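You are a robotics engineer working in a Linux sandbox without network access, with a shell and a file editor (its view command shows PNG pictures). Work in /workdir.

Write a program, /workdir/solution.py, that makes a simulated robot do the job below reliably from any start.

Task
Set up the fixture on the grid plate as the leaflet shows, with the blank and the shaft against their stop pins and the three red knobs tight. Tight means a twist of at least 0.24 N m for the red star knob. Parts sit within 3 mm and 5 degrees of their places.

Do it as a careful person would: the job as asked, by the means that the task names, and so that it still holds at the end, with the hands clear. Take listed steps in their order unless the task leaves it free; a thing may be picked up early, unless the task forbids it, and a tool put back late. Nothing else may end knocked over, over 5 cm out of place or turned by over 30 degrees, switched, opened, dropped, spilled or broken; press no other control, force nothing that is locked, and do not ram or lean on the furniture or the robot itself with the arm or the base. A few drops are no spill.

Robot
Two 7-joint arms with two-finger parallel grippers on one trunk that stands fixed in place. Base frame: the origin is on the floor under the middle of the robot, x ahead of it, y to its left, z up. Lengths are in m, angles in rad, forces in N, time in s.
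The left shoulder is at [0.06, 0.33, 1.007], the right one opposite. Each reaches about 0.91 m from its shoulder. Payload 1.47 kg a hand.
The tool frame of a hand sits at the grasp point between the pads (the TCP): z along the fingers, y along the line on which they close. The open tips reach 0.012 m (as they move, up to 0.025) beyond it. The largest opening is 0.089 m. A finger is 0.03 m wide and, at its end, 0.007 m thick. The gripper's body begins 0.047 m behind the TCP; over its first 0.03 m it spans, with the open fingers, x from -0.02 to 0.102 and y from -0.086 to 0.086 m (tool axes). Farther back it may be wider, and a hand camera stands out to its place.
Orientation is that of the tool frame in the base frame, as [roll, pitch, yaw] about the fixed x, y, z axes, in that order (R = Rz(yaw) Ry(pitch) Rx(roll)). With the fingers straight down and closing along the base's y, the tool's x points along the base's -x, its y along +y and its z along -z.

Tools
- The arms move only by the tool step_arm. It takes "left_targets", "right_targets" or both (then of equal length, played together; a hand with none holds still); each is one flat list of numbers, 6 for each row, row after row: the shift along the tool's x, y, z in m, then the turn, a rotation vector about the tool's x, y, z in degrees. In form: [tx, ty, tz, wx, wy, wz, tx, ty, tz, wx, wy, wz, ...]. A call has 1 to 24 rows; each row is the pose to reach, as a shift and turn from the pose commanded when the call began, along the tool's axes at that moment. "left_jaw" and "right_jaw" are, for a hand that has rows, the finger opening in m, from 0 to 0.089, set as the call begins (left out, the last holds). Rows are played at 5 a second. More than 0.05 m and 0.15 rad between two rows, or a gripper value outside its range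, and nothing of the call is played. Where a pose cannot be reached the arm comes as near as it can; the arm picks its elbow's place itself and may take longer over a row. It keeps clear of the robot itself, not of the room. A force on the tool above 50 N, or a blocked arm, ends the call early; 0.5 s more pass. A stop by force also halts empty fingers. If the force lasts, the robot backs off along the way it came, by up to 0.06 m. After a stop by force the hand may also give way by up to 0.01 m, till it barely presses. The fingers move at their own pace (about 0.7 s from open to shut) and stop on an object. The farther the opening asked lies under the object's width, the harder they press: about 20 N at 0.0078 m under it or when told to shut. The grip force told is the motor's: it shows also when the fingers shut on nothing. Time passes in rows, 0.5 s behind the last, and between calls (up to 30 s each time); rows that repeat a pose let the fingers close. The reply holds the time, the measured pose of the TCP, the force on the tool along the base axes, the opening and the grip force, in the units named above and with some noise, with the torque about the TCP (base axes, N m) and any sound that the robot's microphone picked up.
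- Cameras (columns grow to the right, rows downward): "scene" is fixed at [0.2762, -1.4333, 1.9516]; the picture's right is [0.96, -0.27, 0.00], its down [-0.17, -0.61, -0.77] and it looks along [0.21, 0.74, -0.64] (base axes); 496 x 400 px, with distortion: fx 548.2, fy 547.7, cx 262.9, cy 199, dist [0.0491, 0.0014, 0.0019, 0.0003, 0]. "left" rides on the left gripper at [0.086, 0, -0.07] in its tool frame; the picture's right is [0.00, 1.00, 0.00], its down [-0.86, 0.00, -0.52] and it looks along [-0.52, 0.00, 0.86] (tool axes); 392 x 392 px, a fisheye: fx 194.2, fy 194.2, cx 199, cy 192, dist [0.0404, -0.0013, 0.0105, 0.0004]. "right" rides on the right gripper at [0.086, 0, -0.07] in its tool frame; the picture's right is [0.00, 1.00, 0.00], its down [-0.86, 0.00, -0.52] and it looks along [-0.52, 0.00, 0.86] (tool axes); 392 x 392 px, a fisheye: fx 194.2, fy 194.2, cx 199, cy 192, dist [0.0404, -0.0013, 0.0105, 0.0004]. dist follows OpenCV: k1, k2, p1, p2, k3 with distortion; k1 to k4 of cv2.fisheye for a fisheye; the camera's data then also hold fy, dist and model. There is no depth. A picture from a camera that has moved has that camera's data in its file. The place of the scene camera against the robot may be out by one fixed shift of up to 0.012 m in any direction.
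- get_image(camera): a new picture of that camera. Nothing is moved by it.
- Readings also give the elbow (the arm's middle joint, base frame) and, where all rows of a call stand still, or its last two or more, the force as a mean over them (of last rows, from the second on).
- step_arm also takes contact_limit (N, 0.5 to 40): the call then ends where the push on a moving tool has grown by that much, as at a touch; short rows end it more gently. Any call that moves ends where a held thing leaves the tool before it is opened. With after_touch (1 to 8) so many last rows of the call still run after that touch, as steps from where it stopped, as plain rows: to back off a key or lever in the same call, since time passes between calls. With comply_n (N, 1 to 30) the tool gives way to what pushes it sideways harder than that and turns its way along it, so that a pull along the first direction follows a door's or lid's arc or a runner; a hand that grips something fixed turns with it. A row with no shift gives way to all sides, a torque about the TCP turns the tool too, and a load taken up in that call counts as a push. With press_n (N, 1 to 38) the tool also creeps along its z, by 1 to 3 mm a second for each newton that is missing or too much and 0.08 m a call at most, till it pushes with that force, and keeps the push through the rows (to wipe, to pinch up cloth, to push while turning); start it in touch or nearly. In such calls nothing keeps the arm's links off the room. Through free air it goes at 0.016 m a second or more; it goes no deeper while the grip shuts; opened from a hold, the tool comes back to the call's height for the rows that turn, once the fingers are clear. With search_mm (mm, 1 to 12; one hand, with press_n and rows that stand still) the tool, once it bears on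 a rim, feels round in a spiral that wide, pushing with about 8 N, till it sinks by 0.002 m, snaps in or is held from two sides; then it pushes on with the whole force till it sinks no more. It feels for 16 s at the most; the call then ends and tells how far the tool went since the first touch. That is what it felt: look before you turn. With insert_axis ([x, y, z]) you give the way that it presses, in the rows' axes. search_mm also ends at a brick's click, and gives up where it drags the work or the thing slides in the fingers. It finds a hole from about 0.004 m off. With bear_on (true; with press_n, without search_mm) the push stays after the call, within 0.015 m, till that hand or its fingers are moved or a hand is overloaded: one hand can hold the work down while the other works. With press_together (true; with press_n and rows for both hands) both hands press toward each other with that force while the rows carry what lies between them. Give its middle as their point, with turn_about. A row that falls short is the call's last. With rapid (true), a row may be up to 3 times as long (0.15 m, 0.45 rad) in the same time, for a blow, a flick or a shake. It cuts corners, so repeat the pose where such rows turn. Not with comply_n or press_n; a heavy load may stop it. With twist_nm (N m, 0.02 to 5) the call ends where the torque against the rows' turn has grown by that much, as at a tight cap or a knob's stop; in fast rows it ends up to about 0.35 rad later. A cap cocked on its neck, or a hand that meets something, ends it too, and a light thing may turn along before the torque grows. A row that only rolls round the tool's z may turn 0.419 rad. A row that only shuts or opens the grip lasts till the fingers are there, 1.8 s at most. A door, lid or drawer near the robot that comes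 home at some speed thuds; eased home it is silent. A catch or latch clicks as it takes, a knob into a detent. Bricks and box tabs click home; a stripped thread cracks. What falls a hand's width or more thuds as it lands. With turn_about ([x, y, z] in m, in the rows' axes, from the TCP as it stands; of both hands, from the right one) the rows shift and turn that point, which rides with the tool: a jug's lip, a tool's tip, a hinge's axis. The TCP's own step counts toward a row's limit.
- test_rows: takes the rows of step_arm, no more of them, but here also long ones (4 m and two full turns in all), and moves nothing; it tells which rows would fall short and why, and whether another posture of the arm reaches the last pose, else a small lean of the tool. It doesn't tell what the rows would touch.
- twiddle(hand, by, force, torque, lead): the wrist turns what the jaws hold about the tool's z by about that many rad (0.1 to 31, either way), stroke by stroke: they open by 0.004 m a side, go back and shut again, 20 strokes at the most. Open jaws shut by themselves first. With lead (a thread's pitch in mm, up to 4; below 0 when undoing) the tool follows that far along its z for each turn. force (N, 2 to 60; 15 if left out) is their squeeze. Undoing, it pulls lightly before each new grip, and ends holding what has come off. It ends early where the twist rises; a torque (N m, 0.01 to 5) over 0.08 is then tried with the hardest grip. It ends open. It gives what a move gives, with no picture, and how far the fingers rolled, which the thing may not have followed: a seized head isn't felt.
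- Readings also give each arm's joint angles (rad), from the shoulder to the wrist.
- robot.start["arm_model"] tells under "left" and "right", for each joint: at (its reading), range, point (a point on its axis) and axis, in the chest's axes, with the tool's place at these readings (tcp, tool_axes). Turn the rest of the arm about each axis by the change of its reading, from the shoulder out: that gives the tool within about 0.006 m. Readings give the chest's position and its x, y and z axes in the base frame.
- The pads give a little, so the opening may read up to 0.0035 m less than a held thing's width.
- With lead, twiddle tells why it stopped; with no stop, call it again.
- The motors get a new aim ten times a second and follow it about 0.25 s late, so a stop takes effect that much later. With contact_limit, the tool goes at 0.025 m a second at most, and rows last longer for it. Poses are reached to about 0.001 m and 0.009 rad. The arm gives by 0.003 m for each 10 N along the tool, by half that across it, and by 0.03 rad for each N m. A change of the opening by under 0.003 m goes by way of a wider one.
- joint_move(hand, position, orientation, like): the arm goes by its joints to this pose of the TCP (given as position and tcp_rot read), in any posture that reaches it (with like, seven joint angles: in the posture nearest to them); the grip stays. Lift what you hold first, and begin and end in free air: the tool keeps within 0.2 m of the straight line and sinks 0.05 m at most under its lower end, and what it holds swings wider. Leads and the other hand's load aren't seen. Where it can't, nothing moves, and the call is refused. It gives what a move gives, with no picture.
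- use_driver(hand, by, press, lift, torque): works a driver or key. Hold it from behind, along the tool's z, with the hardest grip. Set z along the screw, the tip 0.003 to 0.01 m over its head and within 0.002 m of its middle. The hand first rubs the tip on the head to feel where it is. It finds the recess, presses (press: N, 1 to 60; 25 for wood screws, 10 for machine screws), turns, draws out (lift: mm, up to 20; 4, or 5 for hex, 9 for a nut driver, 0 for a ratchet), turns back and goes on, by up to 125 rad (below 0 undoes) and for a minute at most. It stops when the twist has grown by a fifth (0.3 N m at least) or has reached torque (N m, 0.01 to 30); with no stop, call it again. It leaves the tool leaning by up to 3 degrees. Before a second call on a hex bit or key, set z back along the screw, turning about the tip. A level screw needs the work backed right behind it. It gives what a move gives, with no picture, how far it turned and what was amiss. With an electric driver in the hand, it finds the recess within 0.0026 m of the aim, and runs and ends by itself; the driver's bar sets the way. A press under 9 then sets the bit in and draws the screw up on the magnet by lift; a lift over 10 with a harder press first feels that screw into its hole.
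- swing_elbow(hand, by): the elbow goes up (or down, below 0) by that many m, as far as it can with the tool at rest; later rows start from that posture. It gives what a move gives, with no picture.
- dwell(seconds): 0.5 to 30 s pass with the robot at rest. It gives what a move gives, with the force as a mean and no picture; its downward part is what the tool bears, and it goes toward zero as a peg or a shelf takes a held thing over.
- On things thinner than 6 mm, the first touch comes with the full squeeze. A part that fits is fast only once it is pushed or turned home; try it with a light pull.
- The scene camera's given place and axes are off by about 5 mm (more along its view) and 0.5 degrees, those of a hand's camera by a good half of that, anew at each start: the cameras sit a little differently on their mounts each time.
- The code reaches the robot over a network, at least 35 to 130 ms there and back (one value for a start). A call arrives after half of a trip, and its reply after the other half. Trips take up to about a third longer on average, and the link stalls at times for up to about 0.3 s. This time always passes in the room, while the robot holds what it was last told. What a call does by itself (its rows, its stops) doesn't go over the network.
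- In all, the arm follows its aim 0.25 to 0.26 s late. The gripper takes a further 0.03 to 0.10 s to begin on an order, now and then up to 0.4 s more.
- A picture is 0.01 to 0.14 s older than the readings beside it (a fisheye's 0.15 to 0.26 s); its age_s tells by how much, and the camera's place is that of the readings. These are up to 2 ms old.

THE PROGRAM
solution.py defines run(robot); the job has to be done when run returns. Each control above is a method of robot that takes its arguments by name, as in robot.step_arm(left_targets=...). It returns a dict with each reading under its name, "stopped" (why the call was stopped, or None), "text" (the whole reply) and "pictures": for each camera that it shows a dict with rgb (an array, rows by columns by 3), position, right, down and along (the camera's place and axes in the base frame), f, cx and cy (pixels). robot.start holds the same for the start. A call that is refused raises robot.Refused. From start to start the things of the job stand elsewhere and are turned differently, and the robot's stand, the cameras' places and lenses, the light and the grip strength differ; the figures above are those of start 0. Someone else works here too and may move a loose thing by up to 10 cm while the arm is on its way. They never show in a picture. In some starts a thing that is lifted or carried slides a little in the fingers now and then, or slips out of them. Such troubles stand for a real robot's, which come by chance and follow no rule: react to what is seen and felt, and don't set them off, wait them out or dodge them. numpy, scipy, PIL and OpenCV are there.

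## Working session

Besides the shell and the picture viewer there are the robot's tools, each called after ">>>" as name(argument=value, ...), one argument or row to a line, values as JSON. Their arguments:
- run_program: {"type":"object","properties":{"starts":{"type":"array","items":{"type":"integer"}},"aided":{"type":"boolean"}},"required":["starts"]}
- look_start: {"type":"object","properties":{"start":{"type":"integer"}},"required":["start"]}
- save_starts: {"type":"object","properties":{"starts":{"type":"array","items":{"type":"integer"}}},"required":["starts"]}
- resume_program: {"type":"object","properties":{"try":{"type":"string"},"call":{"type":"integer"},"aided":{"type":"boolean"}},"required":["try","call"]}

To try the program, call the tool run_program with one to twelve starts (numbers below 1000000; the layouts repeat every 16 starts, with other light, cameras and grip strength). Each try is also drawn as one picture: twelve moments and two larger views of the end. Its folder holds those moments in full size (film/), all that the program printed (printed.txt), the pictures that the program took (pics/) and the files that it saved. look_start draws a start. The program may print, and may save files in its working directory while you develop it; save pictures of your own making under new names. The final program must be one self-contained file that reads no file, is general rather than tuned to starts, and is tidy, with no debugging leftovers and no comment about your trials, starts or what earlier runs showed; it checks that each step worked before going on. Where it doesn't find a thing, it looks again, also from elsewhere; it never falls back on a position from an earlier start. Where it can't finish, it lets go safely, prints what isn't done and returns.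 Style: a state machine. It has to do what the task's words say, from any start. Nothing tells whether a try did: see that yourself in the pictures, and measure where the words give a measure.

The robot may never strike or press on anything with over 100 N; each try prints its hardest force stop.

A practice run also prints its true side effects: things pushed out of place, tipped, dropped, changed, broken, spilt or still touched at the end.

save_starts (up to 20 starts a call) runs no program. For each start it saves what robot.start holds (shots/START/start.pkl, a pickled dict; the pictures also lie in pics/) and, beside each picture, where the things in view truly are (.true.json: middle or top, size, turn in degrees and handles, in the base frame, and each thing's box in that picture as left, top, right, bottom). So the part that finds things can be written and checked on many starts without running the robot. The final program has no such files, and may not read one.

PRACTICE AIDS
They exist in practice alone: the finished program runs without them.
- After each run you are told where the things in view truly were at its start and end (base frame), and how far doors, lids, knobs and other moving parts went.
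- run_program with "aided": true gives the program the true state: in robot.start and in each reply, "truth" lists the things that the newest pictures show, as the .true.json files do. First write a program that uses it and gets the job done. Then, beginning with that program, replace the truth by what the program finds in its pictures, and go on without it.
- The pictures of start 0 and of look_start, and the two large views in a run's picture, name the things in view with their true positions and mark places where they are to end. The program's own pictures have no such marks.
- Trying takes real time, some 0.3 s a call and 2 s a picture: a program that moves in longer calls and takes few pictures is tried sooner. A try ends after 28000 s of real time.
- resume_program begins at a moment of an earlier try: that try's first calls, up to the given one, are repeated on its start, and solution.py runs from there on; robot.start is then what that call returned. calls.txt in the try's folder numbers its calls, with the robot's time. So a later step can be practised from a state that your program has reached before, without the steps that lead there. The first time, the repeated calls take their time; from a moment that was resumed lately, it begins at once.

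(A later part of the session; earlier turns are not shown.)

```bash
cd /workdir && cat src/d_parts.py
```

```text
# ---------------------------------------------------------------- the parts

PEG_LENGTH, PEG_RADIUS = 0.012, 0.005
STUD_HEIGHT, STUD_RADIUS = 0.068, 0.004
CLAMP_LEVEL = 0.048
RACK_THICKNESS = 0.020
CRADLE_LEVEL = 0.008
GROOVE = 0.012
EDGE_SPACING = 0.002
X, Y = np.eye(3)[:2]


def grid(x, y, z, spacing):
    """Points that fill a box given by three ranges, any of which may be a single value."""
    axes = [np.linspace(min(r), max(r), int(np.ceil(np.ptp(r) / spacing)) + 1) for r in (x, y, z)]
    return np.stack(np.meshgrid(*axes), -1).reshape(-1, 3)


class Shape:
    """A rigid thing as it shows in pictures: edges (each between two faces), round barrels, and paint."""

    def __init__(self):
        self.edges = np.zeros((0, 4, 3))
        self.barrels, self.paints = [], []
        self.eave = None

    def _add(self, points, tangents, face_a, face_b):
        rows = np.stack(np.broadcast_arrays(points, tangents, face_a, face_b), 1)
        self.edges = np.vstack([self.edges, rows])
        return self

    def line(self, a, b, face_a, face_b):
        a, b = np.asarray(a, float), np.asarray(b, float)
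        count = max(2, int(np.linalg.norm(b - a) / EDGE_SPACING))
        share = (np.arange(count)[:, None] + 0.5) / count
        return self._add(a + share * (b - a), unit(b - a), unit(face_a), unit(face_b))

    def prism(self, profile, half, axes):
        """A counter-clockwise profile in the first two of the axes, drawn out along the third."""
        axes = np.array(axes, float)
        corners = np.array(profile) @ axes[:2]
        sides = [np.array([q[1] - p[1], p[0] - q[0]]) @ axes[:2] for p, q in zip(profile, profile[1:] + profile[:1])]
        for k, corner in enumerate(corners):
            self.line(corner - half * axes[2], corner + half * axes[2], sides[k - 1], sides[k])
            for end in (axes[2], -axes[2]):
                self.line(corner + half * end, corners[(k + 1) % len(corners)] + half * end, sides[k], end)
        return self

    def box(self, half_x, half_y, height):
        return self.prism([(-half_x, 0), (half_x, 0), (half_x, height), (-half_x, height)], half_y, [X, UP, Y])

    def ring(self, radius, z, cap=0, bore=False, frame=Pose()):
        """A circle round the frame's z: the rim of a cap (+1 top, -1 bottom), a bore, or a painted line."""
        points, tangents = circle((0, 0, z), radius, max(16, int(2 * np.pi * radius / EDGE_SPACING)))
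        outward = np.cross(tangents, UP) @ frame.R.T
        face = cap * frame.R[:, 2] if cap else outward
        return self._add(frame(points), tangents @ frame.R.T, face if bore else outward, face)

    def cylinder(self, radius, low, high, frame=Pose(), top=True):
        self.barrels.append((frame, radius, low, high))
        self.ring(radius, low, cap=-1, frame=frame)
        return self.ring(radius, high, cap=1, frame=frame) if top else self

    def overhang(self, z, half_x, half_y):
        """The underside of the body, which hides from above what stands out below it."""
        self.eave = (z, half_x, half_y)
        return self

    def paint(self, colour, points, normals=None):
        """Points that show in a colour: on a face with these normals, or, without any, from all sides."""
        self.paints.append((colour, points, None if normals is None else np.broadcast_to(normals, points.shape)))
        return self

    def paint_band(self, colour, radius, z):
        points, tangents = circle((0, 0, z), radius, 24)
        return self.paint(colour, points, np.cross(tangents, UP))

    def paint_cap(self, colour, radius, z, cap):
        return self.paint(colour, circle((0, 0, z), radius, 16)[0], cap * UP)

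    def surface(self):
        """Points on the edges and the barrels."""
        hoops = [frame(circle(z * UP, radius, 18)[0]) for frame, radius, low, high in self.barrels
                 for z in np.arange(low, high, 0.004)]
        return np.vstack([self.edges[:, 0], *hoops])

    def _exposed(self, points, eye):
        if self.eave is None or eye[2] <= self.eave[0]:
            return np.ones(len(points), bool)
        z, *half = self.eave
        crossing = points + (eye - points) * ((z - points[:, [2]]) / (eye[2] - points[:, [2]] + 1e-9))
        return (points[:, 2] > z - 1e-6) | (np.sum((crossing[:, :2] / half) ** 2, 1) > 1.1)

    def outline(self, pose, eye):
        """Points and tangents (base frame) of the edges that face the eye."""
        eye = pose.inv()(eye)
        sight = unit(eye - self.edges[:, 0])
        facing = np.maximum(np.sum(sight * self.edges[:, 2], 1), np.sum(sight * self.edges[:, 3], 1)) > 0.05
        points, tangents = [self.edges[facing, 0]], [self.edges[facing, 1]]
        for frame, radius, low, high in self.barrels:
            x, y, _ = frame.inv()(eye)
            if np.hypot(x, y) > 1.5 * radius:
                z = np.arange(low + EDGE_SPACING / 2, high, EDGE_SPACING)
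                for angle in np.arctan2(y, x) + np.array([-1, 1]) * np.arccos(radius / np.hypot(x, y)):
                    points.append(frame(np.outer(z, UP) + radius * np.array([np.cos(angle), np.sin(angle), 0])))
                    tangents.append(np.tile(frame.R[:, 2], (len(z), 1)))
        points, tangents = np.vstack(points), np.vstack(tangents)
        keep = self._exposed(points, eye)
        return pose(points[keep]), tangents[keep] @ pose.R.T

    def patches(self, pose, eye):
        """The painted points (base frame) that face the eye: (colour, points)."""
        eye = pose.inv()(eye)
        for colour, points, normals in self.paints:
            keep = self._exposed(points, eye)
            if normals is not None:
                keep &= np.sum(unit(eye - points) * normals, 1) > 0.45
            if keep.any():
                yield colour, pose(points[keep])


class Kind:
    """A kind of part, lying one way. Its origin is in the middle of the face that it stands on.

    low and high bound its body; period is the turn about z after which it looks the same (0: any).
    """

    def __init__(self, name, shape, low, high, period, pegs=(), frame=Pose(), upright=None):
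        self.name, self.shape, self.period, self.frame = name, shape, period, frame
        self.low, self.high = np.array(low), np.array(high)
        self.middle = (self.low + self.high)[2] / 2
        self.pegs = pegs
        for peg in pegs:
            shape.cylinder(PEG_RADIUS, -PEG_LENGTH, 0, Pose(peg), top=False).overhang(0, *self.high[:2])
        self.points = frame(shape.surface())
        self.upright, self.fallen = upright or self, []

    def may_fall(self, *ways, middle=None):
        """Adds ways to lie: (side that is down, side ahead, period).

        The side ahead is the one to roll it onto next, on the way to standing upright.
        """
        self.middle = middle or self.middle
        for down, ahead, period in ways:
            R = np.array([ahead, np.cross(ahead, down), -down])
            middle, points = R @ (self.middle * UP), self.points @ R.T
            frame = Pose(-np.r_[middle[:2], points[:, 2].min()], R)
            points = frame(self.points)
            fallen = Kind(self.name, self.shape, points.min(0), points.max(0), period, frame=frame, upright=self)
            fallen.middle = frame(self.middle * UP)[2]
            self.fallen.append(fallen)
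        return self

    def outline(self, pose, eye):
        return self.shape.outline(pose * self.frame, eye)

    def patches(self, pose, eye):
        return self.shape.patches(pose * self.frame, eye)


ON_SIDE, ON_HEAD = (X, -UP, 360), (UP, X, 0)


def banded(name, radius, height, metal, colour, band):
    shape = Shape().cylinder(radius, 0, height - 0.0015, top=False).ring(radius - 0.0003, height - 0.0015, cap=1)
    shape.ring(radius, band[0]).ring(radius, band[1]).paint_band(colour, radius, np.mean(band))
    shape.paint_cap(metal, 0.5 * radius, height, 1).paint_cap(metal, 0.8 * radius, 0, -1)
    if band[0] > 0.010:
        shape.paint_band(metal, radius, band[0] / 2)
    kind = Kind(name, shape, (-radius, -radius, 0), (radius, radius, height), 0, [(0, 0, 0)])
    return kind.may_fall(ON_SIDE, ON_HEAD)


PAD = banded('rest pad', 0.012, 0.012, 'black', 'red', (0.003, 0.009))
PIN = banded('stop pin', 0.008, 0.028, 'grey', 'blue', (0.0208, 0.025))
POST = banded('heel post', 0.009, 0.048, 'black', 'yellow', (0.036, 0.043))
VEE = Kind('vee block',
           Shape().prism([(-0.038, 0), (0.038, 0), (0.038, 0.0275), (0.016, 0.0275), (0, GROOVE), (-0.016, 0.0275),
                          (-0.038, 0.0275)], 0.010, [Y, UP, X])
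           .paint('black', grid((-0.007, 0.007), (-0.034, 0.034), (0.004, 0.009), 0.005)),
           (-0.010, -0.038, 0), (0.010, 0.038, 0.028), 180, [(0, -PITCH, 0), (0, PITCH, 0)]
           ).may_fall(ON_SIDE, (UP, X, 180), (Y, -UP, 360))
BLANK = Kind('blank', Shape().box(0.050, 0.028, 0.036)
             .paint('grey', grid((-0.046, 0.046), (-0.024, 0.024), (0.018,), 0.008)),
             (-0.050, -0.028, 0), (0.050, 0.028, 0.036), 180).may_fall((Y, X, 180), (X, -UP, 180))
SHAFT = Kind('shaft', Shape().cylinder(0.015, -0.070, 0.070, Pose(0.015 * UP, turn(np.pi / 2 * Y)))
             .paint('grey', grid((-0.066, 0.066), (-0.008, 0.008), (0.015,), 0.008)),
             (-0.070, -0.015, 0), (0.070, 0.015, 0.030), 180)
STRAP = Kind('strap clamp',
             Shape().prism([(-0.040, 0), (0.036, 0), (0.036, 0.005), (0.016, 0.012), (-0.040, 0.012)],
                           0.012, [X, UP, Y])
             .ring(0.004, 0.012, cap=1, bore=True).ring(0.004, 0, cap=-1, bore=True)
             .line((0.016, -0.012, 0), (0.016, 0.012, 0), -UP, -UP)
             .paint('steel', grid((-0.036, 0.032), (-0.008, 0.008), (0.003,), 0.016)),
             (-0.040, -0.012, 0), (0.036, 0.012, 0.012), 360
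             ).may_fall((UP, -X, 360), (-X, -UP, 360), (Y, -X, 360), (-Y, -X, 360))
KNOB = Kind('star knob',
            Shape().cylinder(0.0172, 0.008, 0.021).cylinder(0.009, 0, 0.008, top=False).overhang(0.008, 0.017, 0.017)
            .ring(0.004, 0.022, cap=1, bore=True).ring(0.004, 0, cap=-1, bore=True)
            .paint_band('red', 0.016, 0.015).paint_cap('red', 0.007, 0.022, 1).paint_cap('red', 0.013, 0.008, -1)
            .paint_band('yellow', 0.009, 0.003).paint_cap('yellow', 0.0065, 0, -1),
            (-0.018, -0.018, 0), (0.018, 0.018, 0.022), 0).may_fall(ON_SIDE, ON_HEAD, middle=0.015)


def block(name, half_x, half_y, height):
    return Kind(name, Shape().box(half_x, half_y, height), (-half_x, -half_y, 0), (half_x, half_y, height), 180)


RACK = block('rack', 0.082, 0.1237, RACK_THICKNESS)
CRADLE = block('cradle', 0.080, 0.025, 0.012)
PLATE = block('plate', *PLATE_HALF, PLATE_THICKNESS)
PLATE_CLAMP = block('plate clamp', 0.012, 0.011, 0.013)
BENCH = Kind('bench', Shape(), (-1, -1, -0.02), (1, 1, 0), 180)
STUD = Kind('stud', Shape(), (-STUD_RADIUS, -STUD_RADIUS, 0), (STUD_RADIUS, STUD_RADIUS, STUD_HEIGHT), 0)
FLOORS = (BENCH, PLATE, RACK, CRADLE)
RACK_SLOTS = ([(PAD, (-0.0582, y)) for y in (0.102, 0.051, 0.0)] + [(PIN, (-0.0582, y)) for y in (-0.051, -0.102)]
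              + [(PIN, (0.0, y)) for y in (0.102, 0.051)] + [(POST, (0.0, y)) for y in (0.0, -0.051, -0.102)]
              + [(VEE, (0.0595, y)) for y in (0.060, -0.060)])


class Thing:
    """A part, or something in the way, where it was last seen."""

    def __init__(self, kind, pose):
        self.kind, self.pose = kind, pose
        self.centre = pose(kind.middle * UP)
        self.corners = pose(box_corners(kind.low, kind.high))
        self.top = self.corners[:, 2].max()

    def gap(self, points, height_scale=1.0):
        """How far points are from the thing and the space under it (negative inside)."""
        low, high = self.kind.low, self.kind.high
        local = self.pose.inv()(points)
        rounding = 0.0 if self.kind.period else high[0]
        outside = np.abs(local[:, :2] - (low + high)[:2] / 2) - (high - low)[:2] / 2 + rounding
        beside = np.hypot(*np.maximum(outside, 0).T) + np.minimum(outside.max(1), 0) - rounding
        top = np.minimum(high[2], GROOVE + np.abs(local[:, 1])) if self.kind is VEE else high[2]
        above = height_scale * (local[:, 2] - top)
        return np.hypot(np.maximum(beside, 0), np.maximum(above, 0)) + np.minimum(np.maximum(beside, above), 0)


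# ---------------------------------------------------------------- finding parts in pictures

SLIDE = np.eye(6)[[0, 1]]
SLIDE_AND_TURN = np.eye(6)[[0, 1, 5]]
ALL_BUT_ROLL = np.eye(6)[[0, 1, 2, 4, 5]]
ALL_WAYS = np.eye(6)


def distinct(view, points, tangents):
    """Which outline points a picture can tell apart: of edges that run together in it, the nearest."""
    uv = view.project(points)
    along = unit(view.project(points + 2e-4 * tangents) - uv)
    depth = np.linalg.norm(points - view.camera.p, axis=1)
    together = (cdist(uv, uv) < 2.8) & (np.abs(along @ along.T) > 0.8)
    return ~np.any(together & (depth[:, None] - depth > 0.0025), 1)


def fit(kind, pose, views, freedoms=None, reaches=(4, 2.5, 1.5, 1.5), floor=-np.inf):
    """Moves the pose along the freedoms (rows: shift, turn) till its outline lies on the pictures' edges.

    Edges under the level `floor` are left out. Returns the pose and the share of its outline that
    the pictures bear out.
    """
    if freedoms is None:
        freedoms = SLIDE_AND_TURN if kind.period else SLIDE
    support = 0.0
    for reach in reaches:
        slopes, offsets, weights, shown = [], [], [], 0
        for view in views:
            points, tangents = kind.outline(pose, view.camera.p)
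            keep = view.sees(view.project(points)) & (points[:, 2] > floor + 0.001)
            points, tangents = points[keep], tangents[keep]
            if not len(points):
                continue
            keep = distinct(view, points, tangents)
            points, tangents = points[keep], tangents[keep]
            found, across, weight = find_edges(view, points, tangents, reach)
            uv = view.project(points)
            moved = [points + 1e-4 * (f[:3] + np.cross(f[3:], points - pose.p)) for f in freedoms]
            slopes.append(np.column_stack([np.sum((view.project(m) - uv) * across, 1) / 1e-4 for m in moved]))
            offsets.append(np.sum((found - uv) * across, 1))
            weights.append(weight)
            shown += len(points)
        if shown < 12:
            return pose, 0.0
        slopes, offsets, weights = np.vstack(slopes), np.concatenate(offsets), np.concatenate(weights)
        stiffness = np.diag([0.3 / 0.003 ** 2 if np.any(f[:3]) else 0.3 / 0.1 ** 2 for f in freedoms])
        step = np.zeros(len(freedoms))
        for _ in range(6):
            w = weights / (1 + ((offsets - slopes @ step) / (reach / 3)) ** 2)
            step = np.linalg.solve((slopes.T * w) @ slopes + stiffness, (slopes.T * w) @ offsets)
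        twist = step @ freedoms
        pose = pose.turned(twist[3:]).shifted(twist[:3])
        support = np.sum(weights * (np.abs(offsets - slopes @ step) < 1.0)) / shown
    return pose, support


def likeness(kind, pose, views):
    """How well the pictures show a kind's colours at a pose, from 0 to 1; each colour counts alike."""
    shares = {}
    for view in views:
        for colour, points in kind.patches(pose, view.camera.p):
            uv = view.project(points)
            shares.setdefault(colour, []).extend(colourfulness(sample(view.rgb, uv[view.sees(uv)]), colour))
    means = [np.mean(values) for values in shares.values() if len(values) > 2]
    return np.mean(means) if means else 0.0


class Chart:
    """Some pictures laid onto one level: their edges, with the direction as a doubled angle, and their colours."""

    CELL = 0.0015

    def __init__(self, views, level, low, high, colours):
        self.x, self.y = (np.arange(a, b, self.CELL) for a, b in zip(low, high))
        total, count = 0, 0
        for view in views:
            rgb, seen = view.from_above(self.x, self.y, level)
            soft = cv2.GaussianBlur(np.sqrt(rgb + 0.05), (0, 0), 0.7)
            dx, dy = (cv2.Sobel(soft, cv2.CV_32F, *order) / 8 for order in ((0, 1), (1, 0)))
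            xx, xy, yy = (np.mean(a * b, -1) for a, b in ((dx, dx), (dx, dy), (dy, dy)))
            edges = np.dstack([xx - yy, 2 * xy]) / (xx + yy + 0.012 ** 2)[..., None]
            seen = cv2.erode(seen.astype(np.uint8), np.ones((5, 5), np.uint8))[..., None]
            total = total + np.dstack([edges, *(colourfulness(rgb, colour) for colour in colours)]) * seen
            count = count + seen
        self.layers = cv2.split((total / np.maximum(count, 1)).astype(np.float32))

    def match(self, layer, points, weights):
        """For each place of the chart, the weighted mean of a layer at points relative to that place."""
        size = int(np.abs(points[:, :2]).max() / self.CELL) + 2
        kernel = np.zeros((2 * size + 1, 2 * size + 1), np.float32)
        np.add.at(kernel, tuple((np.round(points[:, :2] / self.CELL).astype(int) + size).T), weights / len(points))
        return cv2.filter2D(self.layers[layer], -1, kernel, borderType=cv2.BORDER_CONSTANT)


def hunt(kind, level, views, low, high, count):
    """The likeliest poses of a kind that stands on a level within a rectangle: (score, pose)."""
    points, tangents = kind.outline(Pose(), 5 * UP)
    keep = (np.abs(tangents[:, 2]) < 0.8) & (points[:, 2] > np.median(points[:, 2]) - 0.009)
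    points, tangents = points[keep], tangents[keep]
    patches = list(kind.patches(Pose(), 5 * UP))
    margin = np.abs(points[:, :2]).max()
    chart = Chart(views, level + np.median(points[:, 2]), np.array(low[:2]) - margin, np.array(high[:2]) + margin,
                  [colour for colour, _ in patches])
    x, y = np.meshgrid(chart.x, chart.y, indexing='ij')
    best, best_yaw = np.full(x.shape, -1.0), np.zeros(x.shape)
    for yaw in np.arange(0, kind.period or 1, np.clip(np.degrees(0.0035 / margin), 2, 10)):
        R = yawed(yaw).T
        tx, ty = unit((tangents @ R)[:, :2]).T
        score = chart.match(0, points @ R, ty * ty - tx * tx) + chart.match(1, points @ R, -2 * tx * ty)
        if patches:
            paint = np.mean([chart.match(2 + k, spots @ R, 1.0) for k, (_, spots) in enumerate(patches)], 0)
            score = 0.65 * score + 0.35 * paint
        best_yaw[score > best] = yaw
        best = np.maximum(best, score)
    best[(x < low[0]) | (x > high[0]) | (y < low[1]) | (y > high[1])] = -1
    found = []
    while len(found) < count and best.max() > 0:
        at = np.unravel_index(best.argmax(), best.shape)
        found.append((best[at], flat(x[at], y[at], level, best_yaw[at])))
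        best[np.hypot(x - x[at], y - y[at]) < 0.012] = -1
    return found


def implausibility(thing, things):
    """A loss of merit for a thing that would hang in the air or reach into other things."""
    points = thing.pose(thing.kind.points)
    body = points[(thing.pose * thing.kind.frame).inv()(points)[:, 2] > -1e-6]
    hanging = min(other.gap(points).min() for other in things) - CRADLE_LEVEL * (thing.kind is SHAFT)
    sunk = -min(other.gap(body).min() for other in things if other.kind is not CRADLE)
    return 25 * np.clip(max(hanging, sunk) - 0.003, 0, 0.005)


def appraise(thing, views, things, freedoms=None, reaches=(4, 2.5, 1.5, 1.5)):
    """A thing fitted to the pictures, with a merit that is near 1 if it is really there: (merit, Thing)."""
    pose, support = fit(thing.kind, thing.pose, views, freedoms, reaches)
    thing = Thing(thing.kind, pose)
    thing.note = (support, likeness(thing.kind, pose, views), implausibility(thing, things))  #D
    paint = min(likeness(thing.kind, pose, views), support + 0.35)
    return 0.6 * support + 0.4 * paint - implausibility(thing, things), thing


def best_first(rated):
    return sorted(rated, key=lambda item: -item[0])


def rests(kind, floor):
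    """The ways and levels in which a kind may come to rest on a floor."""
    if kind.pegs:
        yield kind, floor.top + PEG_LENGTH
    if kind is SHAFT and floor.kind is BENCH:
        yield kind, floor.top + CRADLE_LEVEL
    if not kind.pegs or floor.kind in (PLATE, RACK):
        yield kind, floor.top
    for way in kind.fallen:
        yield way, floor.top


def seek(kind, views, low, high, things, likely=(), fallen=True):
    """Where within a rectangle, apart from the known things, a part of a kind may be and how it lies.

    The likely things are tried as well. Returns (merit, Thing) for places that differ, best first.
    """
    solid = [other for other in things if other.kind is kind or other.kind not in FLOORS + (STUD,)]

    def is_new(thing):
        return all(other.gap(thing.centre[None])[0] > (0.002 if other.kind is kind else -0.002) for other in solid)

    guesses = list(likely)
    for floor in (thing for thing in things if thing.kind in FLOORS + (BLANK,)):
        a = np.maximum(low[:2], floor.corners.min(0)[:2] - 0.01)
        b = np.minimum(high[:2], floor.corners.max(0)[:2] + 0.01)
        for way, level in rests(kind, floor):
            if np.all(a < b) and (fallen or way is kind):
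                guesses += list(filter(is_new, (Thing(way, pose) for _, pose in hunt(way, level, views, a, b, 12))))[:5]
    rated = []
    for _, guess in best_first(appraise(guess, views, things, reaches=(4, 2)) for guess in guesses)[:7]:
        turns = [yaw for yaw in (0, -2, 2, 180) if abs(yaw) < max(guess.kind.period, 1)]
        merit, level = best_first(appraise(Thing(guess.kind, guess.pose * flat(0, 0, 0, yaw)), views, things)
                                  for yaw in turns)[0]
        rated.append((merit, level))
        if fallen:
            merit, leaning = appraise(level, views, things, ALL_WAYS, (5, 4, 3, 2.5, 1.5, 1.5))
            rated.append((merit - 0.05, leaning))
    seek.rated = best_first(rated)  #D
    found = []
    for merit, thing in best_first(rated):
        if is_new(thing) and all(other.gap(thing.centre[None])[0] > 0.002 for _, other in found):
            found.append((merit, thing))
    return found
```

```bash
cd /workdir && cat src/e_arm.py src/a_head.py; cat t32.py; cat build.py
```

```text
# ---------------------------------------------------------------- the arms

class Trouble(Exception):
    """A step did not go as meant."""


def lean(yaw, tilt, roll=0.0):
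    """Tool axes with the fingers tilted from straight down toward the heading yaw (degrees).

    The hand camera is then on the far, raised side.
    """
    return Rotation.from_euler('ZYX', [yaw, -tilt, roll], degrees=True).as_matrix() @ FLIP


def lean_of(R):
    yaw, pitch, roll = Rotation.from_matrix(R @ FLIP).as_euler('ZYX', degrees=True)
    return np.array([yaw, -pitch, roll])


def angle_between(a, b):
    return np.degrees(Rotation.from_matrix(a.R @ b.R.T).magnitude())


def floats(values):
    return [float(v) for v in values]


class Arm:
    """One arm with its gripper and camera."""

    def __init__(self, robot, name):
        self.robot, self.name = robot, name
        self.side = 1 if name == 'left' else -1
        self.reading = robot.start
        self.shoulder = np.array(robot.start['chest position']) + robot.start['arm_model'][name]['point'][0]
        self.home = Pose(self.shoulder + [0.55, 0.20 * self.side, -0.02], lean(10 * self.side, 12))
        self.given_mount = self.mount = None
        self.snags = []

    def read(self, what):
        return self.reading[f'{self.name}_{what}']

    @property
    def pose(self):
        return Pose(self.read('position'), Rotation.from_euler('xyz', self.read('tcp_rot')).as_matrix())

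    @property
    def opening(self):
        return self.read('opening')

    @property
    def force(self):
        return np.array(self.read('wrist_force'))

    @property
    def torque(self):
        return np.array(self.read('ft_torque'))

    def play(self, poses, jaw=None, origin=None, **options):
        """One step_arm call through the poses. Returns why it was stopped, or None.

        A hand that holds something fast is not quite where it was told to be; origin is that told pose.
        """
        rows = [(origin or self.pose).inv() * pose for pose in poses]
        options[f'{self.name}_targets'] = floats(np.concatenate(
            [np.r_[row.p, Rotation.from_matrix(row.R).as_rotvec(degrees=True)] for row in rows]))
        if jaw is not None:
            options[f'{self.name}_jaw'] = float(np.clip(jaw, 0, 0.089))
        self.reading = self.robot.step_arm(**options)
        if 'left the tool' in (self.reading['stopped'] or ''):
            raise Trouble('it slipped out of the fingers')
        return self.reading['stopped']

    def path(self, goals, step):
        """Rows along straight lines through the goals, easing in and out of each."""
        poses, start = [], self.pose
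        for goal in goals:
            a, b = lean_of(start.R), lean_of(goal.R)
            size = max(np.linalg.norm(goal.p - start.p) / step, np.abs(b - a).sum() / 8, 1e-6)
            shares = np.ones(int(np.ceil(size)) + (size > 1.5))
            if size > 1.5:
                shares[[0, -1]] = 0.5
            poses += [Pose(start.p + t * (goal.p - start.p), lean(*(a + t * (b - a))))
                      for t in np.cumsum(shares) / shares.sum()]
            start = goal
        return poses

    def follow(self, goals, step=0.04, jaw=None, rest=2, **options):
        """Moves through the goals. Returns why it was stopped, or None."""
        poses = self.path(goals, step)
        poses += poses[-1:] * rest
        while len(poses) > 24:
            stopped = self.play(poses[:21] + poses[20:21], jaw, **options)
            if stopped or not self.is_at(poses[20], 0.008):
                return stopped or 'fell short'
            poses = poses[21:]
        return self.play(poses, jaw, **options)

    def is_at(self, goal, tolerance):
        return np.linalg.norm(self.pose.p - goal.p) < tolerance and angle_between(self.pose, goal) < 3

    def go(self, *goals, tolerance=0.004, **options):
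        """Moves through free air."""
        stopped = self.follow(goals, **options)
        if not stopped and not self.is_at(goals[-1], tolerance - 0.001):
            stopped = self.follow(goals[-1:], **options)
        if stopped or not self.is_at(goals[-1], tolerance):
            raise Trouble(f'the {self.name} arm did not get through: {stopped or "out of reach"}')

    def trim(self, goal):
        """Takes out the last fraction of a millimetre, by the tool's own readings. Height matters least."""
        for tolerance in np.linspace(0.00025, 0.0006, 7):
            error = np.linalg.norm((self.pose.p - goal.p) * [1, 1, 0.3])
            askew = angle_between(self.pose, goal) > 0.7
            if error < tolerance and not askew:
                break
            self.go(goal if askew else Pose(goal.p, self.pose.R))

    def feel(self, shift, limit, step=0.004):
        """Moves by the shift, or till the push has grown by the limit. True if it met something."""
        return bool(self.follow([self.pose.shifted(shift)], step, contact_limit=limit))

    def creep(self, point, way):
        """Pushes gently along a way till the TCP is level with the point, or meets firm resistance."""
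        for _ in range(4):
            rest = (point - self.pose.p) @ way
            if rest < 0.0002 or self.feel((rest - 0.0008 if rest > 0.0015 else rest) * way, 6, 0.001):
                break

    def search(self, force, width):
        """Presses straight down and feels round for a hole."""
        self.play([self.pose] * 3, press_n=force, search_mm=width, insert_axis=floats(self.pose.R.T @ -UP))

    def wipe(self, shift, force):
        """Presses straight down while moving by the shift."""
        rows = [self.pose] * 3 + self.path([self.pose.shifted(shift)], 0.004)
        self.play(rows + rows[-1:], press_n=force, insert_axis=floats(self.pose.R.T @ -UP))

    def nudge(self, degrees, axis):
        """Turns on by a little about an upright axis. Returns the twist about it that the hand then meets."""
        self.play([self.pose.turned(np.radians(degrees) * UP, axis)])
        return -np.sign(degrees) * (self.torque + np.cross(self.pose.p - axis, self.force))[2]

    def grip(self, opening):
        self.play([self.pose] * 2, jaw=opening)

    def is_wound(self):
        """True if the arm has drifted into a posture in which a rolling joint may soon meet its end."""
        return np.any(np.abs(self.read('joint angles'))[[0, 2, 4, 6]] > [1.6, 1.6, 2.2, 2.7])

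    def unfold(self):
        """Goes home by the joints, into the elbow-up posture with the wrist in the middle of its range."""
        self.reading = self.robot.joint_move(hand=self.name, position=floats(self.home.p),
                                             orientation=floats(Rotation.from_matrix(self.home.R).as_euler('xyz')),
                                             like=[-0.35 * self.side, 0.3, 0.0, 1.7, 0.0, 1.1, -0.15 * self.side])

    def look(self):
        """A picture from the hand's camera; the arm should have come to rest."""
        picture = self.robot.get_image(camera=self.name)['pictures'][self.name]
        if self.mount is None:
            self.given_mount = self.mount = self.pose.inv() * camera_pose(picture)
        return View(picture, camera_pose(picture) * self.given_mount.inv(), self.mount, self.opening)
"""Sets up the milling fixture on the grid plate, step by step as its leaflet shows.

The plate is found first, and its pattern of holes is used to calibrate the hand cameras. Parts are
found by fitting their outlines and colours to pictures. Each is carried low to its place, set down
by touch and looked at before the next step begins. A part that has been moved or has slipped is
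searched for, stood up or slid free if need be, and taken again. The knobs are run down stroke by
stroke, then tightened until the wrist measures the twist.

Lengths are in metres; yaws, headings and tilts are in degrees. The state machine is the class Job.
"""
import contextlib
import functools
import itertools

import cv2
import numpy as np
from scipy.optimize import least_squares
from scipy.spatial.distance import cdist
from scipy.spatial.transform import Rotation

UP = np.array([0.0, 0.0, 1.0])
FLIP = np.diag([1.0, -1.0, -1.0])

# The leaflet's plan. Holes are (row, column) from the plate's middle: rows count away from
# the robot, columns to its left.
PITCH = 0.030
PAD_HOLES = [(1, 3), (0, 2), (-1, 3)]
PIN_HOLES = [(3, -1), (2, 2), (1, 4), (-1, 4)]
POST_HOLES = [(3, 3), (0, -3), (-3, 3)]
VEE_HOLES = [(1, 0), (1, -2), (-1, 0), (-1, -2)]
STUDS = [(2, 3), (0, -2), (-2, 3)]
RINGS = {'red': PAD_HOLES, 'blue': PIN_HOLES, 'yellow': POST_HOLES}
PLUGS = [(i, j) for i in range(-3, 4) for j in range(-4, 5)
         if (i, j) not in PAD_HOLES + PIN_HOLES + POST_HOLES + VEE_HOLES + STUDS]


def unit(v):
    v = np.asarray(v, float)
    return v / np.maximum(np.linalg.norm(v, axis=-1, keepdims=True), 1e-12)


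def turn(rotvec):
    return Rotation.from_rotvec(rotvec).as_matrix()


def yawed(degrees):
    return turn(np.radians(degrees) * UP)


def wrap(degrees, period=360.0):
    return (degrees + period / 2) % period - period / 2


class Pose:
    """A rigid frame: origin p and axes R (as columns)."""

    def __init__(self, p=(0, 0, 0), R=None):
        self.p = np.array(p, float)
        self.R = np.eye(3) if R is None else np.array(R, float)

    def __mul__(self, other):
        return Pose(self.p + self.R @ other.p, self.R @ other.R)

    def __call__(self, points):
        return np.asarray(points, float) @ self.R.T + self.p

    def inv(self):
        return Pose(-self.R.T @ self.p, self.R.T)

    def shifted(self, by):
        return Pose(self.p + by, self.R)

    def turned(self, rotvec, about=None):
        R = turn(rotvec)
        about = self.p if about is None else about
        return Pose(about + R @ (self.p - about), R @ self.R)

    @property
    def yaw(self):
        return np.degrees(np.arctan2(self.R[1, 0], self.R[0, 0]))

    @property
    def tilt(self):
        return np.degrees(np.arccos(np.clip(self.R[2, 2], -1, 1)))


def flat(x, y, z, yaw=0.0):
    return Pose((x, y, z), yawed(yaw))


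def hole(ij, z=0.0):
    return np.array([ij[0] * PITCH, ij[1] * PITCH, z])
# builds cases.pkl: every group of 4 search pictures of run 026 that shows the lost part, with calibrated mounts
from dev import *
import re,glob,os,builtins
g=src('a_head','b_view','c_plate','d_parts','e_arm','f_plan','g_job'); globals().update(g)
out=[]
for s in map(int,sys.argv[2:]):
    run=f'026_start{s}'; P,nom,view=setup2(g,run,s)
    V={h:[view(i) for i,p in enumerate(P) if p['tag'].startswith('find_plate') and p['cam']==h][-4:] for h in ('right','left')}
    plate,mounts,mis=calibrate(V,flat(.72,-.08,.762),nom)
    L=open(f'runs/{run}/log.txt').read().split('\n'); grp=[]; state=''; done=[]; step=None; last=None; rack=cr=None
    for l in L:
        m=re.match(r'== (\w+) (.*)',l)
        if m:
            state,step=m.groups()
            if state=='accept': done=done+[step]
            if state=='search': grp=[]; count=0
        m=re.match(r'\s+#\d+ pic (\d+)',l)
        if m and state=='search':
            grp.append(int(m.group(1)))
            if len(grp)==4:
                if grp[-1]<len(P) and count<2: out.append(dict(run=run,idx=grp,step=step,done=done,count=count,plate=(plate.p,plate.R),
                    pics=[({k:v for k,v in P[i].items() if k!='state'},(lambda T:(T.p,T.R))(camera_pose(P[i])*nom[P[i]['cam']].inv()),(mounts[P[i]['cam']].p,mounts[P[i]['cam']].R),P[i]['state'][P[i]['cam']+'_opening']) for i in grp]))
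                grp=[]; count+=1
    builtins.print(run,len(out),flush=True)
pickle.dump(out,open(sys.argv[1],'wb'))
import sys,glob,os
# usage: build.py [experiment.py]   (final: build.py --final)
parts=sorted(p for p in glob.glob('/workdir/src/*.py') if not os.path.basename(p).startswith('x_'))
text=''.join(open(p).read() for p in parts)
if '--final' in sys.argv: text=''.join(l for l in text.splitlines(True) if not l.rstrip().endswith('#D'))
else:
    text+=open('/workdir/src/x_debug.py').read()
    for a in sys.argv[1:]: text+='\n'+open(a).read()
open('/workdir/solution.py','w').write(text); compile(text,'solution.py','exec'); print(len(text.split('\n')),'lines')
```

```bash
cd /workdir && cat dev.py && cat src/x_debug.py && cat t29.py && ls -la /tmp/cases*.pkl && cat e10.py
```

```text
import pickle,sys,numpy as np,cv2,json
from tools import up,save,load
def src(*names):
    g={}
    for n in names: exec(compile(open(f'/workdir/src/{n}.py').read(),n,'exec'),g)
    return g
def gam(a,g=0.7): return (255*(np.clip(a,0,255)/255.)**g).astype(np.uint8)
def setup(g,run,start):
    Pose=g['Pose']; from scipy.spatial.transform import Rotation as Rot
    P=pickle.load(open(f'/workdir/runs/{run}/pics.pkl','rb'))
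    d=load(start%16); nom={}
    for h in ('left','right'):
        T=Pose(d[h+'_position'],Rot.from_euler('xyz',d[h+'_tcp_rot']).as_matrix())
        nom[h]=T.inv()*g['camera_pose'](d['pictures'][h])
    def view(i,m=nom):
        p=P[i];h=p['cam']
        return g['View'](p,g['camera_pose'](p)*nom[h].inv(),m[h],p['state'][h+'_opening'])
    return P,nom,view
def rundir(run):
    import glob,os
    return f'/workdir/runs/{run}' if os.path.isdir(f'/workdir/runs/{run}') else glob.glob(f'/workdir/runs/{run}*')[0]
def pics(run):
    import glob
    P=[]
    for n in sorted(glob.glob(rundir(run)+'/pics*.pkl')):
        f=open(n,'rb')
        while True:
            try: P.append(pickle.load(f))
            except EOFError: break
    return P
def setup2(g,run,start):
    Pose=g['Pose']; from scipy.spatial.transform import Rotation as Rot
    P=pics(run); nom={}
    for h in ('left','right'):
        M=[Pose(p['state'][h+'_position'],Rot.from_euler('xyz',p['state'][h+'_tcp_rot']).as_matrix()).inv()*g['camera_pose'](p) for p in P if p['cam']==h][:1]
        if M: nom[h]=M[0]
    def view(i,m=nom):
        p=P[i];h=p['cam']
        return g['View'](p,g['camera_pose'](p)*nom[h].inv(),m[h],p['state'][h+'_opening'])
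    return P,nom,view

def truth0(s):
    seen={}
    for c in ('scene','left','right'):
        for t in json.load(open(f'/workdir/shots/{s%16}/pics/000_{c}.true.json'))['things']: seen[(t['name'],tuple(t['centre']))]=t
    return list(seen.values())
def draw(view,items,k=3,g=0.7):
    im=up(gam(view.rgb*100,g),k).copy()
    for kind,pose in items:
        p,_=kind.outline(pose,view.camera.p)
        for u,v in (view.project(p)+0.5)*k-0.5: cv2.circle(im,(int(round(u)),int(round(v))),0 if k<4 else 1,(0,255,0),-1)
    return im


import pickle, builtins
_log = open('log.txt', 'w')
def print(*a): builtins.print(*a, file=_log, flush=True)
np.set_printoptions(precision=4, suppress=True, linewidth=200)
class Spy:
    """dev only: logs calls, keeps pictures"""
    def __init__(s, robot):
        s.r = robot; s.start = robot.start; s.Refused = robot.Refused; s.last = robot.start; s.n = 0; s.np = 0; s.h = 'right'; s.tag = ''; s.truth = robot.start.get('truth')
    def true_of(s, kind, centre):
        key = kind.name.split()[-1] if kind.name not in ('strap clamp', 'vee block') else kind.name.split()[0]
        T = [t for t in s.truth or [] if key in t['name']]
        return min(T, key=lambda t: np.linalg.norm(np.array(t['centre']) - centre), default=None)
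    def compare(s, thing):
        k = thing.kind.upright; P = thing.pose * thing.kind.frame
        c = P((k.points.min(0) + k.points.max(0)) / 2); t = s.true_of(k, c)
        if t: print('truth - seen', np.round((np.array(t['centre']) - c) * 1000, 1), 'tilt', t.get('tilt'), round(P.tilt), 'yaw', t['yaw'], round(P.yaw, 1))
    def in_hand(s, job):
        if s.truth is None: return
        arm = job.move.arm; v = arm.look(); kind = job.move.grasp.kind; pose = v.tool * job.held
        ahead = unit(v.tool.R[:, 0] * [1, 1, 0]); seen, support = fit(kind, pose, [v], np.array([[*ahead, 0, 0, 0]]))
        print('in hand', round((seen.p - pose.p) @ ahead * 1000, 1), round(support, 2), arm.opening); s.compare(Thing(kind, pose))
    def __getattr__(s, name):
        fn = getattr(s.r, name)
        def call(**kw):
            r = fn(**kw); s.n += 1
            if name == 'get_image':
                h = kw['camera']; p = dict(r['pictures'][h]); p.update(cam=h, tag=s.tag, n=s.n, truth=r.get('truth'), state={k: v for k, v in s.last.items() if k not in ('pictures', 'text', 'truth', 'arm_model')})
                s.truth = r.get('truth'); f = open(f'pics{s.np // 50:02d}.pkl', 'ab'); pickle.dump(p, f); f.close(); print(f'  #{s.n} pic {s.np} {h}'); s.np += 1
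                return r
            s.last = r
            h = kw.get('hand') or ('left' if 'left_targets' in kw else 'right' if 'right_targets' in kw else s.h); s.h = h
            if h + '_position' not in r: print(f'  #{s.n}', name, r['text']); return r
            R = Rotation.from_euler('xyz', r[h + '_tcp_rot']).as_matrix()
            opt = {k: (np.round(v, 4).tolist() if not isinstance(v, (str, bool)) else v) for k, v in kw.items() if not k.endswith('targets') and k not in ('hand', 'like', 'position', 'orientation')}
            extra = [l for l in r['text'].split('\n') if not l.startswith(('t:', 'left_', 'right_', 'chest', 'left joints', 'right joints')) and l != r['stopped']]
            print(f"  #{s.n} {r['t']} {name[:4]} {h[0]} n{len(kw.get(h + '_targets', [])) // 6} {r[h + '_position']} {np.round(lean_of(R), 1).tolist()} F{r[h + '_wrist_force']} T{r[h + '_ft_torque']} o{r[h + '_opening']} g{r[h + '_grasp_force']} q{np.round(r[h + '_joint angles'], 1).tolist()}", opt or '', (r['stopped'] or '').replace('stopped in row','STOP').replace('the force on the tool changed by as much as was asked; the commanded pose now lies on the row\'s line, as far along as the tool got','touch').replace(' (right hand)','').replace(' (left hand)',''), extra or '')
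            return r
        return call
_run = run
def run(robot):
    try: _run(Spy(robot))
    except Exception:
        import traceback; print(traceback.format_exc()); builtins.print(traceback.format_exc()[-200:])
# planner test with hemmed-in parts
from t20 import *
rng=np.random.default_rng(int(sys.argv[1]))
for kind in KINDS:
    for wi,w in enumerate([kind]+kind.fallen):
      for rep in range(int(sys.argv[2])):
        s=rng.integers(16); J=job_for(s)
        idx=[k for k,st in enumerate(J.steps) if st.kind is kind]; k0=rng.choice(idx)
        for st in J.steps[:k0]: J.stock.remove(next(t for t in J.stock if t.kind is st.kind)); st.thing=Thing(st.kind,J.place(st))
        J.step=J.steps[k0]
        src_=next(t for t in J.stock if t.kind is kind); J.stock.remove(src_)
        def room(t,floor): return min(o.gap(t.pose(w.points)).min() for o in J.things() if o is not floor and o.kind is not BENCH)
        for _ in range(5000):
            a=rng.uniform(0,1); c=src_.pose.p*(1-a)+J.place(J.step).p*a+rng.normal(0,0.025,3)
            if c[0]<0.53: continue
            floor=max((f for f in J.furniture if f.kind in FLOORS and f.gap(np.array([[c[0],c[1],0.7]]))[0]<0),key=lambda f:f.top)
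            t=Thing(w,flat(c[0],c[1],floor.top+PEG_LENGTH*bool(w.pegs),rng.choice([rng.uniform(0,360),90*rng.integers(4)+rng.normal(0,4)])))
            if 0<room(t,floor)<0.002: break
        J.stray=t; J.stock.append(t); out=[]
        for _ in range(9):
            try: out.append(do_plan(J))
            except Trouble as e: out.append(f'TROUBLE'); break
            m=J.move; nm=J.arrival.__name__
            if nm not in('set_down','drag'): break
            J.stock.remove(m.thing)
            if nm=='drag':
                d=m.end.p-m.start.p; k=m.thing.kind; y=m.start.R[:,1]
                if k is SHAFT or (k.period and not k.upright.period): d=d-d@y*y/2
                J.stray=Thing(k,m.start.shifted(d))
            else: J.stray=rekind(m.thing.kind,m.end)
            J.stock.append(J.stray); out[-1]+='>w%d'%([kind]+kind.fallen).index(J.stray.kind)
        print(kind.name[-5:],k0,'w',wi,'L',s,floor.kind.name,t.pose.p[:2],round(t.pose.yaw),' '.join(o.split(':',1)[-1] for o in out),flush=True)
-rw-r--r-- 1 agent agent 337974594 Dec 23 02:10 /tmp/casesA.pkl
-rw-r--r-- 1 agent agent 326833850 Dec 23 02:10 /tmp/casesB.pkl
# dev: lets parts go on the real carry route, to exercise the recoveries
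DROP_CHANCE = {PAD: .45, PIN: .45, POST: .55, VEE: .55, SHAFT: .7, BLANK: .5, STRAP: .5, KNOB: .5}
class TestJob(Job):
    def __init__(s, robot):
        super().__init__(robot); s.rng = np.random.default_rng(int(abs(robot.start['left_position'][0]) * 1e6) + SEED); s.dropped = set(); s.drops = []
    def carry(s):
        m, rng = s.move, s.rng; arm = m.arm; kind = s.step.kind
        first = s.step not in s.dropped; s.dropped.add(s.step)
        if not first or rng.random() > DROP_CHANCE[kind]: return super().carry()
        tool = m.end * s.held.inv(); goal = tool.shifted((s.carrying_level(tool) - tool.p[2]) * UP)
        rows = arm.path(s.route(arm, goal), LADEN_STEP)
        k = int(rng.integers(1, max(len(rows) - 1, 2)))
        for a in range(0, k, 20): arm.play(rows[a:min(a + 20, k)])
        c = (arm.pose * s.held).p
        with contextlib.suppress(Trouble): arm.play(rows[k:k + 4] + rows[k:k + 4][-1:], jaw=min(0.089, m.grasp.width + 0.008))
        arm.grip(0)
        print('DROP', kind.name, c); s.drops.append(s.step)
        raise Trouble('drop')
    def run_down(s):
        return s.accept
    def choose_knob(s):
        for st in s.steps: st.tight_rounds = 2
        builtins.print('drops', ' '.join(f'{st.kind.name.split()[-1][:3]}{st.tries}' for st in s.drops))
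        s.look_round(s.plate([0, 0.09, 0])); return s.finish
    def give_up(s):
        builtins.print('GIVE UP', s.step); print('GIVE UP', s.step)
        if s.holds() or s.step.kind in (VEE, SHAFT, BLANK) or not s.calibrated: s.choose_knob(); return super().give_up()
        s.stock = [t for t in s.stock if t is not s.stray]; s.stray = s.move = None
        return s.accept
SEED = 1
def run(robot):
    try: TestJob(Spy(robot)).run()
    except Exception:
        import traceback; print(traceback.format_exc()); builtins.print(traceback.format_exc()[-300:])
```

```bash
cd /workdir && cat src/b_view.py && cat t19.py && nproc && free -g
```

```text
# ---------------------------------------------------------------- pictures

def tip_depth(opening):
    """How far the fingertips stand beyond the TCP: they swing on links as they close."""
    sine = (0.03547 - (0.089 - opening) / 2) / 0.055
    return 0.055 * np.sqrt(1 - sine ** 2) - 0.030


def box_corners(low, high):
    return np.array([[x, y, z] for x in (low[0], high[0]) for y in (low[1], high[1])
                     for z in (low[2], high[2])])


def sample(image, uv):
    """Bilinear samples of an image at pixel positions of any shape."""
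    shape = uv.shape[:-1]
    uv = uv.reshape(-1, 2).astype(np.float32)
    count = len(uv)
    uv = np.pad(uv, ((0, -count % 512 or 512 * (count == 0)), (0, 0))).reshape(-1, 512, 2)
    out = cv2.remap(image, uv[..., 0], uv[..., 1], cv2.INTER_LINEAR, borderMode=cv2.BORDER_REPLICATE)
    return out.reshape(-1, *image.shape[2:])[:count].reshape(*shape, *image.shape[2:])


def camera_pose(picture):
    axes = np.column_stack([picture['right'], picture['down'], picture['along']])
    return Pose(picture['position'], Rotation.from_matrix(axes).as_matrix())


class View:
    """A picture with its lens and place. For a hand camera it knows what the gripper hides."""

    def __init__(self, picture, tool=None, mount=None, opening=0.089):
        self.focal = np.array([picture['f'], picture.get('fy', picture['f'])])
        self.centre = np.array([picture['cx'], picture['cy']])
        self.dist = np.array(picture['dist'], float)
        self.fisheye = picture['model'] == 'fisheye'
        self.tool, self.opening = tool, opening
        self.camera = camera_pose(picture) if tool is None else tool * mount
        rgb = picture['rgb'].astype(np.float32)
        self.clear = self._clear_mask(rgb.shape[:2])
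        self.rgb = self._balanced(rgb)
        self.soft = cv2.GaussianBlur(np.sqrt(self.rgb + 0.05), (0, 0), 0.6)

    def _clear_mask(self, shape):
        mask = np.zeros(shape, np.uint8)
        mask[2:-2, 2:-2] = 1
        if self.tool is None:
            return mask
        v, u = np.indices(shape)
        mask[np.hypot(u - self.centre[0], v - self.centre[1]) > 1.10 * self.focal[0]] = 0
        mask[int(self.centre[1] + 0.60 * self.focal[1]):] = 0
        half, tip = self.opening / 2, tip_depth(self.opening)
        for side in (-1, 1):
            for low, high in (((-0.016, half - 0.0005, tip - 0.040), (0.016, half + 0.010, tip + 0.001)),
                              ((-0.018, half, -0.060), (0.018, half + 0.024, tip - 0.036)),
                              ((-0.018, half, -0.060), (0.018, 0.090, tip - 0.050))):
                corners = box_corners(low, high) * [1, side, 1]
                hull = cv2.convexHull(np.round(self.project(self.tool(corners))).astype(np.int32))
                cv2.fillConvexPoly(mask, hull, 0)
        return cv2.erode(mask, np.ones((3, 3), np.uint8))

    def _balanced(self, rgb):
        """The picture scaled so that its commonest colour, the grey of the bench, is (1, 1, 1)."""
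        pixels = rgb[self.clear > 0][::3] + 2.0
        tint = np.log(pixels[:, [0, 2]] / pixels[:, [1]])
        counts, a, b = np.histogram2d(*tint.T, bins=60, range=[(-0.7, 0.5), (-0.5, 0.7)])
        i, j = np.unravel_index(cv2.GaussianBlur(counts, (0, 0), 1.5).argmax(), counts.shape)
        grey = np.linalg.norm(tint - [a[i] + 0.01, b[j] + 0.01], axis=1) < 0.08
        return ((rgb + 2.0) / np.median(pixels[grey], axis=0)).astype(np.float32)

    def project(self, points, camera=None):
        camera = camera or self.camera
        x, y, z = np.moveaxis((np.asarray(points) - camera.p) @ camera.R, -1, 0)
        k = self.dist
        if self.fisheye:
            r = np.maximum(np.hypot(x, y), 1e-9)
            theta = np.arctan2(r, z)
            t2 = np.minimum(theta, 1.6) ** 2
            scale = theta * (1 + t2 * (k[0] + t2 * (k[1] + t2 * (k[2] + t2 * k[3])))) / r
        else:
            z = np.maximum(z, 1e-3)
            r2 = (x * x + y * y) / (z * z)
            scale = (1 + r2 * (k[0] + r2 * k[1])) / z
        return np.stack([x * scale, y * scale], -1) * self.focal + self.centre

    def sees(self, uv):
        pixel = np.clip(np.round(uv).astype(int), 0, np.array(self.clear.shape[::-1]) - 1)
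        return self.clear[pixel[..., 1], pixel[..., 0]] > 0

    def from_above(self, x, y, z):
        """The picture laid onto the level z over the grid x, y; and where that is in view."""
        grid = np.stack([*np.meshgrid(x, y, indexing='ij'), np.full((len(x), len(y)), z)], -1)
        uv = self.project(grid)
        return sample(self.rgb, uv), self.sees(uv)


def colourfulness(rgb, colour):
    """How strongly balanced pixels show a colour, from 0 to 1."""
    r, g, b = np.moveaxis(np.log(rgb + 0.12), -1, 0)
    tint = np.abs(r - g) + np.abs(g - b)
    if colour == 'red':
        strength = (r - np.maximum(g, b)) - np.maximum(g - b - 0.1, 0)
    elif colour == 'blue':
        strength = b - np.maximum(r, g)
    elif colour == 'yellow':
        strength = np.minimum(r, g) - b - np.maximum(r - g - 0.15, 0) - 0.1
    elif colour == 'black':
        strength = np.minimum(1.3 * (0.1 - g), 1.0 - 2 * tint)
    elif colour == 'steel':
        strength = np.minimum(1.0 - 2.5 * tint, 1.5 * (0.5 - g))
    else:
        strength = np.minimum(0.9 - 2.5 * tint, 0.6 + g)
    return np.clip(strength / 0.45, 0, 1)


def circle(centre, radius, count):
    """Points and tangents of a level circle."""
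    angle = (np.arange(count) + 0.5) * 2 * np.pi / count
    radial = np.column_stack([np.cos(angle), np.sin(angle), 0 * angle])
    return np.asarray(centre) + radius * radial, np.cross(UP, radial)


def find_edges(view, points, tangents, reach):
    """For points on a model's outline: the picture's edge within `reach` pixels across it.

    Returns the edge's pixel, the direction across it, and a weight (0 where there is none).
    """
    uv = view.project(points)
    along = unit(view.project(points + 2e-4 * tangents) - uv)
    across = along[:, ::-1] * [1, -1]
    steps = np.arange(-reach - 1.0, reach + 1.01, 0.5)
    spots = uv[:, None] + steps[:, None] * across[:, None]
    profile = sum(sample(view.soft, spots + s * along[:, None]) for s in (-0.8, 0, 0.8)) / 3
    slope = np.sqrt(np.mean((profile[:, 2:] - profile[:, :-2]) ** 2, -1))
    steps = steps[1:-1]
    peak = (slope[:, 1:-1] >= slope[:, :-2]) & (slope[:, 1:-1] > slope[:, 2:])
    merit = peak * np.sqrt(slope[:, 1:-1]) * np.exp(-0.5 * (steps[1:-1] / reach) ** 2)
    best, rows = merit.argmax(1) + 1, np.arange(len(uv))
    before, here, after = (slope[rows, best + k] for k in (-1, 0, 1))
    offset = steps[best] + 0.25 * np.clip((after - before) / np.maximum(2 * here - before - after, 1e-6), -1, 1)
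    found = uv + offset[:, None] * across
    weight = np.clip((here - 0.012) / 0.03, 0, 1) * peak.any(1) * view.sees(uv) * view.sees(found)
    return found, across, weight
from dev import *
import time,builtins
g=src('a_head','b_view','c_plate','d_parts','e_arm','f_plan','g_job'); g['builtins']=builtins; globals().update(g)
np.set_printoptions(precision=3,suppress=True,linewidth=200)
LOG=[]
g['print']=lambda *a: LOG.append(a)
class Fake:
    Refused=KeyError
    def __init__(s,st): s.start=load(st)
def job_for(s):
    J=Job(Fake(s)); T=truth0(s)
    J.plate=flat(0.72,-0.08,0.762); foot=J.plate.shifted(-PLATE_THICKNESS*UP)
    J.furniture=[Thing(BENCH,foot),Thing(PLATE,foot)]+[Thing(PLATE_CLAMP,foot*flat(0,side*0.1555,0)) for side in (-1,1)]+[Thing(STUD,J.plate*Pose(hole(ij))) for ij in STUDS]
    pads=[t for t in T if 'pad' in t['name']]; yaw=wrap(pads[0]['yaw']+90,180)
    c=np.mean([t['centre'] for t in pads],0); rack=flat(*(c-yawed(yaw)@[-0.0582,0.051,0])[:2],0.74,yaw)
    J.furniture.append(Thing(RACK,rack)); J.stock=[Thing(k,rack*flat(*xy,RACK_THICKNESS)) for k,xy in RACK_SLOTS]
    for t in T:
        c=np.array(t['centre'])
        if 'blank' in t['name']: J.stock.append(Thing(BLANK,flat(*c[:2],0.74,t['yaw']+90)))
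        if 'shaft' in t['name']:
            J.stock.append(Thing(SHAFT,flat(*c[:2],0.748,t['yaw']+90))); J.cradle=flat(*c[:2],0.74,t['yaw']+90); J.furniture.append(Thing(CRADLE,J.cradle))
        if 'strap' in t['name']: J.stock.append(Thing(STRAP,flat(*c[:2],0.74,t['yaw'])))
        if 'knob' in t['name']: J.stock.append(Thing(KNOB,flat(*c[:2],0.74)))
    rng=np.random.default_rng(s)
    for k in (STRAP,KNOB):
        while sum(t.kind is k for t in J.stock)<3:
            t=Thing(k,flat(rng.uniform(.55,.72),rng.uniform(-.55,-.27),0.74,-90))
            if min(o.gap(t.pose(k.points)).min() for o in J.things() if o.kind is not BENCH)>0.02: J.stock.append(t)
    J.check_loose_parts=J.plan
    return J
def do_plan(J):
    t=time.time(); J.plan(); dt=time.time()-t; m=J.move
    a=lean_of((m.start*m.grasp.tool).R); b=lean_of((m.end*m.grasp.tool).R)
    return f"{J.step.kind.name.split()[-1][:5]}:{J.arrival.__name__[:4]}:{m.arm.name[0]}{m.cost:.1f}/t{a[1]:.0f}({dt:.0f}s)"
if __name__=='__main__':
  for s in map(int,sys.argv[1:]):
    J=job_for(s); out=[]
    for _ in range(30):
        J.unsettled=False
        if J.choose().__name__!='plan': break
        try: out.append(do_plan(J))
        except Trouble as e: out.append(f'TROUBLE {J.step} {e}'); break
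        m=J.move; J.stock.remove(m.thing); J.stray=None
        if J.arrival.__name__=='set_down': J.stray=Thing(m.thing.kind,m.end); J.stock.append(J.stray)
        elif J.step.kind.pegs and np.linalg.norm(m.end.p-J.place(J.step).p)>0.001: J.stock.append(Thing(J.step.kind,m.end)); out[-1]+='RELAY'
        else: J.accept()
    builtins.print(s,' '.join(out),flush=True)
2
               total        used        free      shared  buff/cache   available
Mem:               3           0           1           0           2           3
Swap:              0           0           0
```

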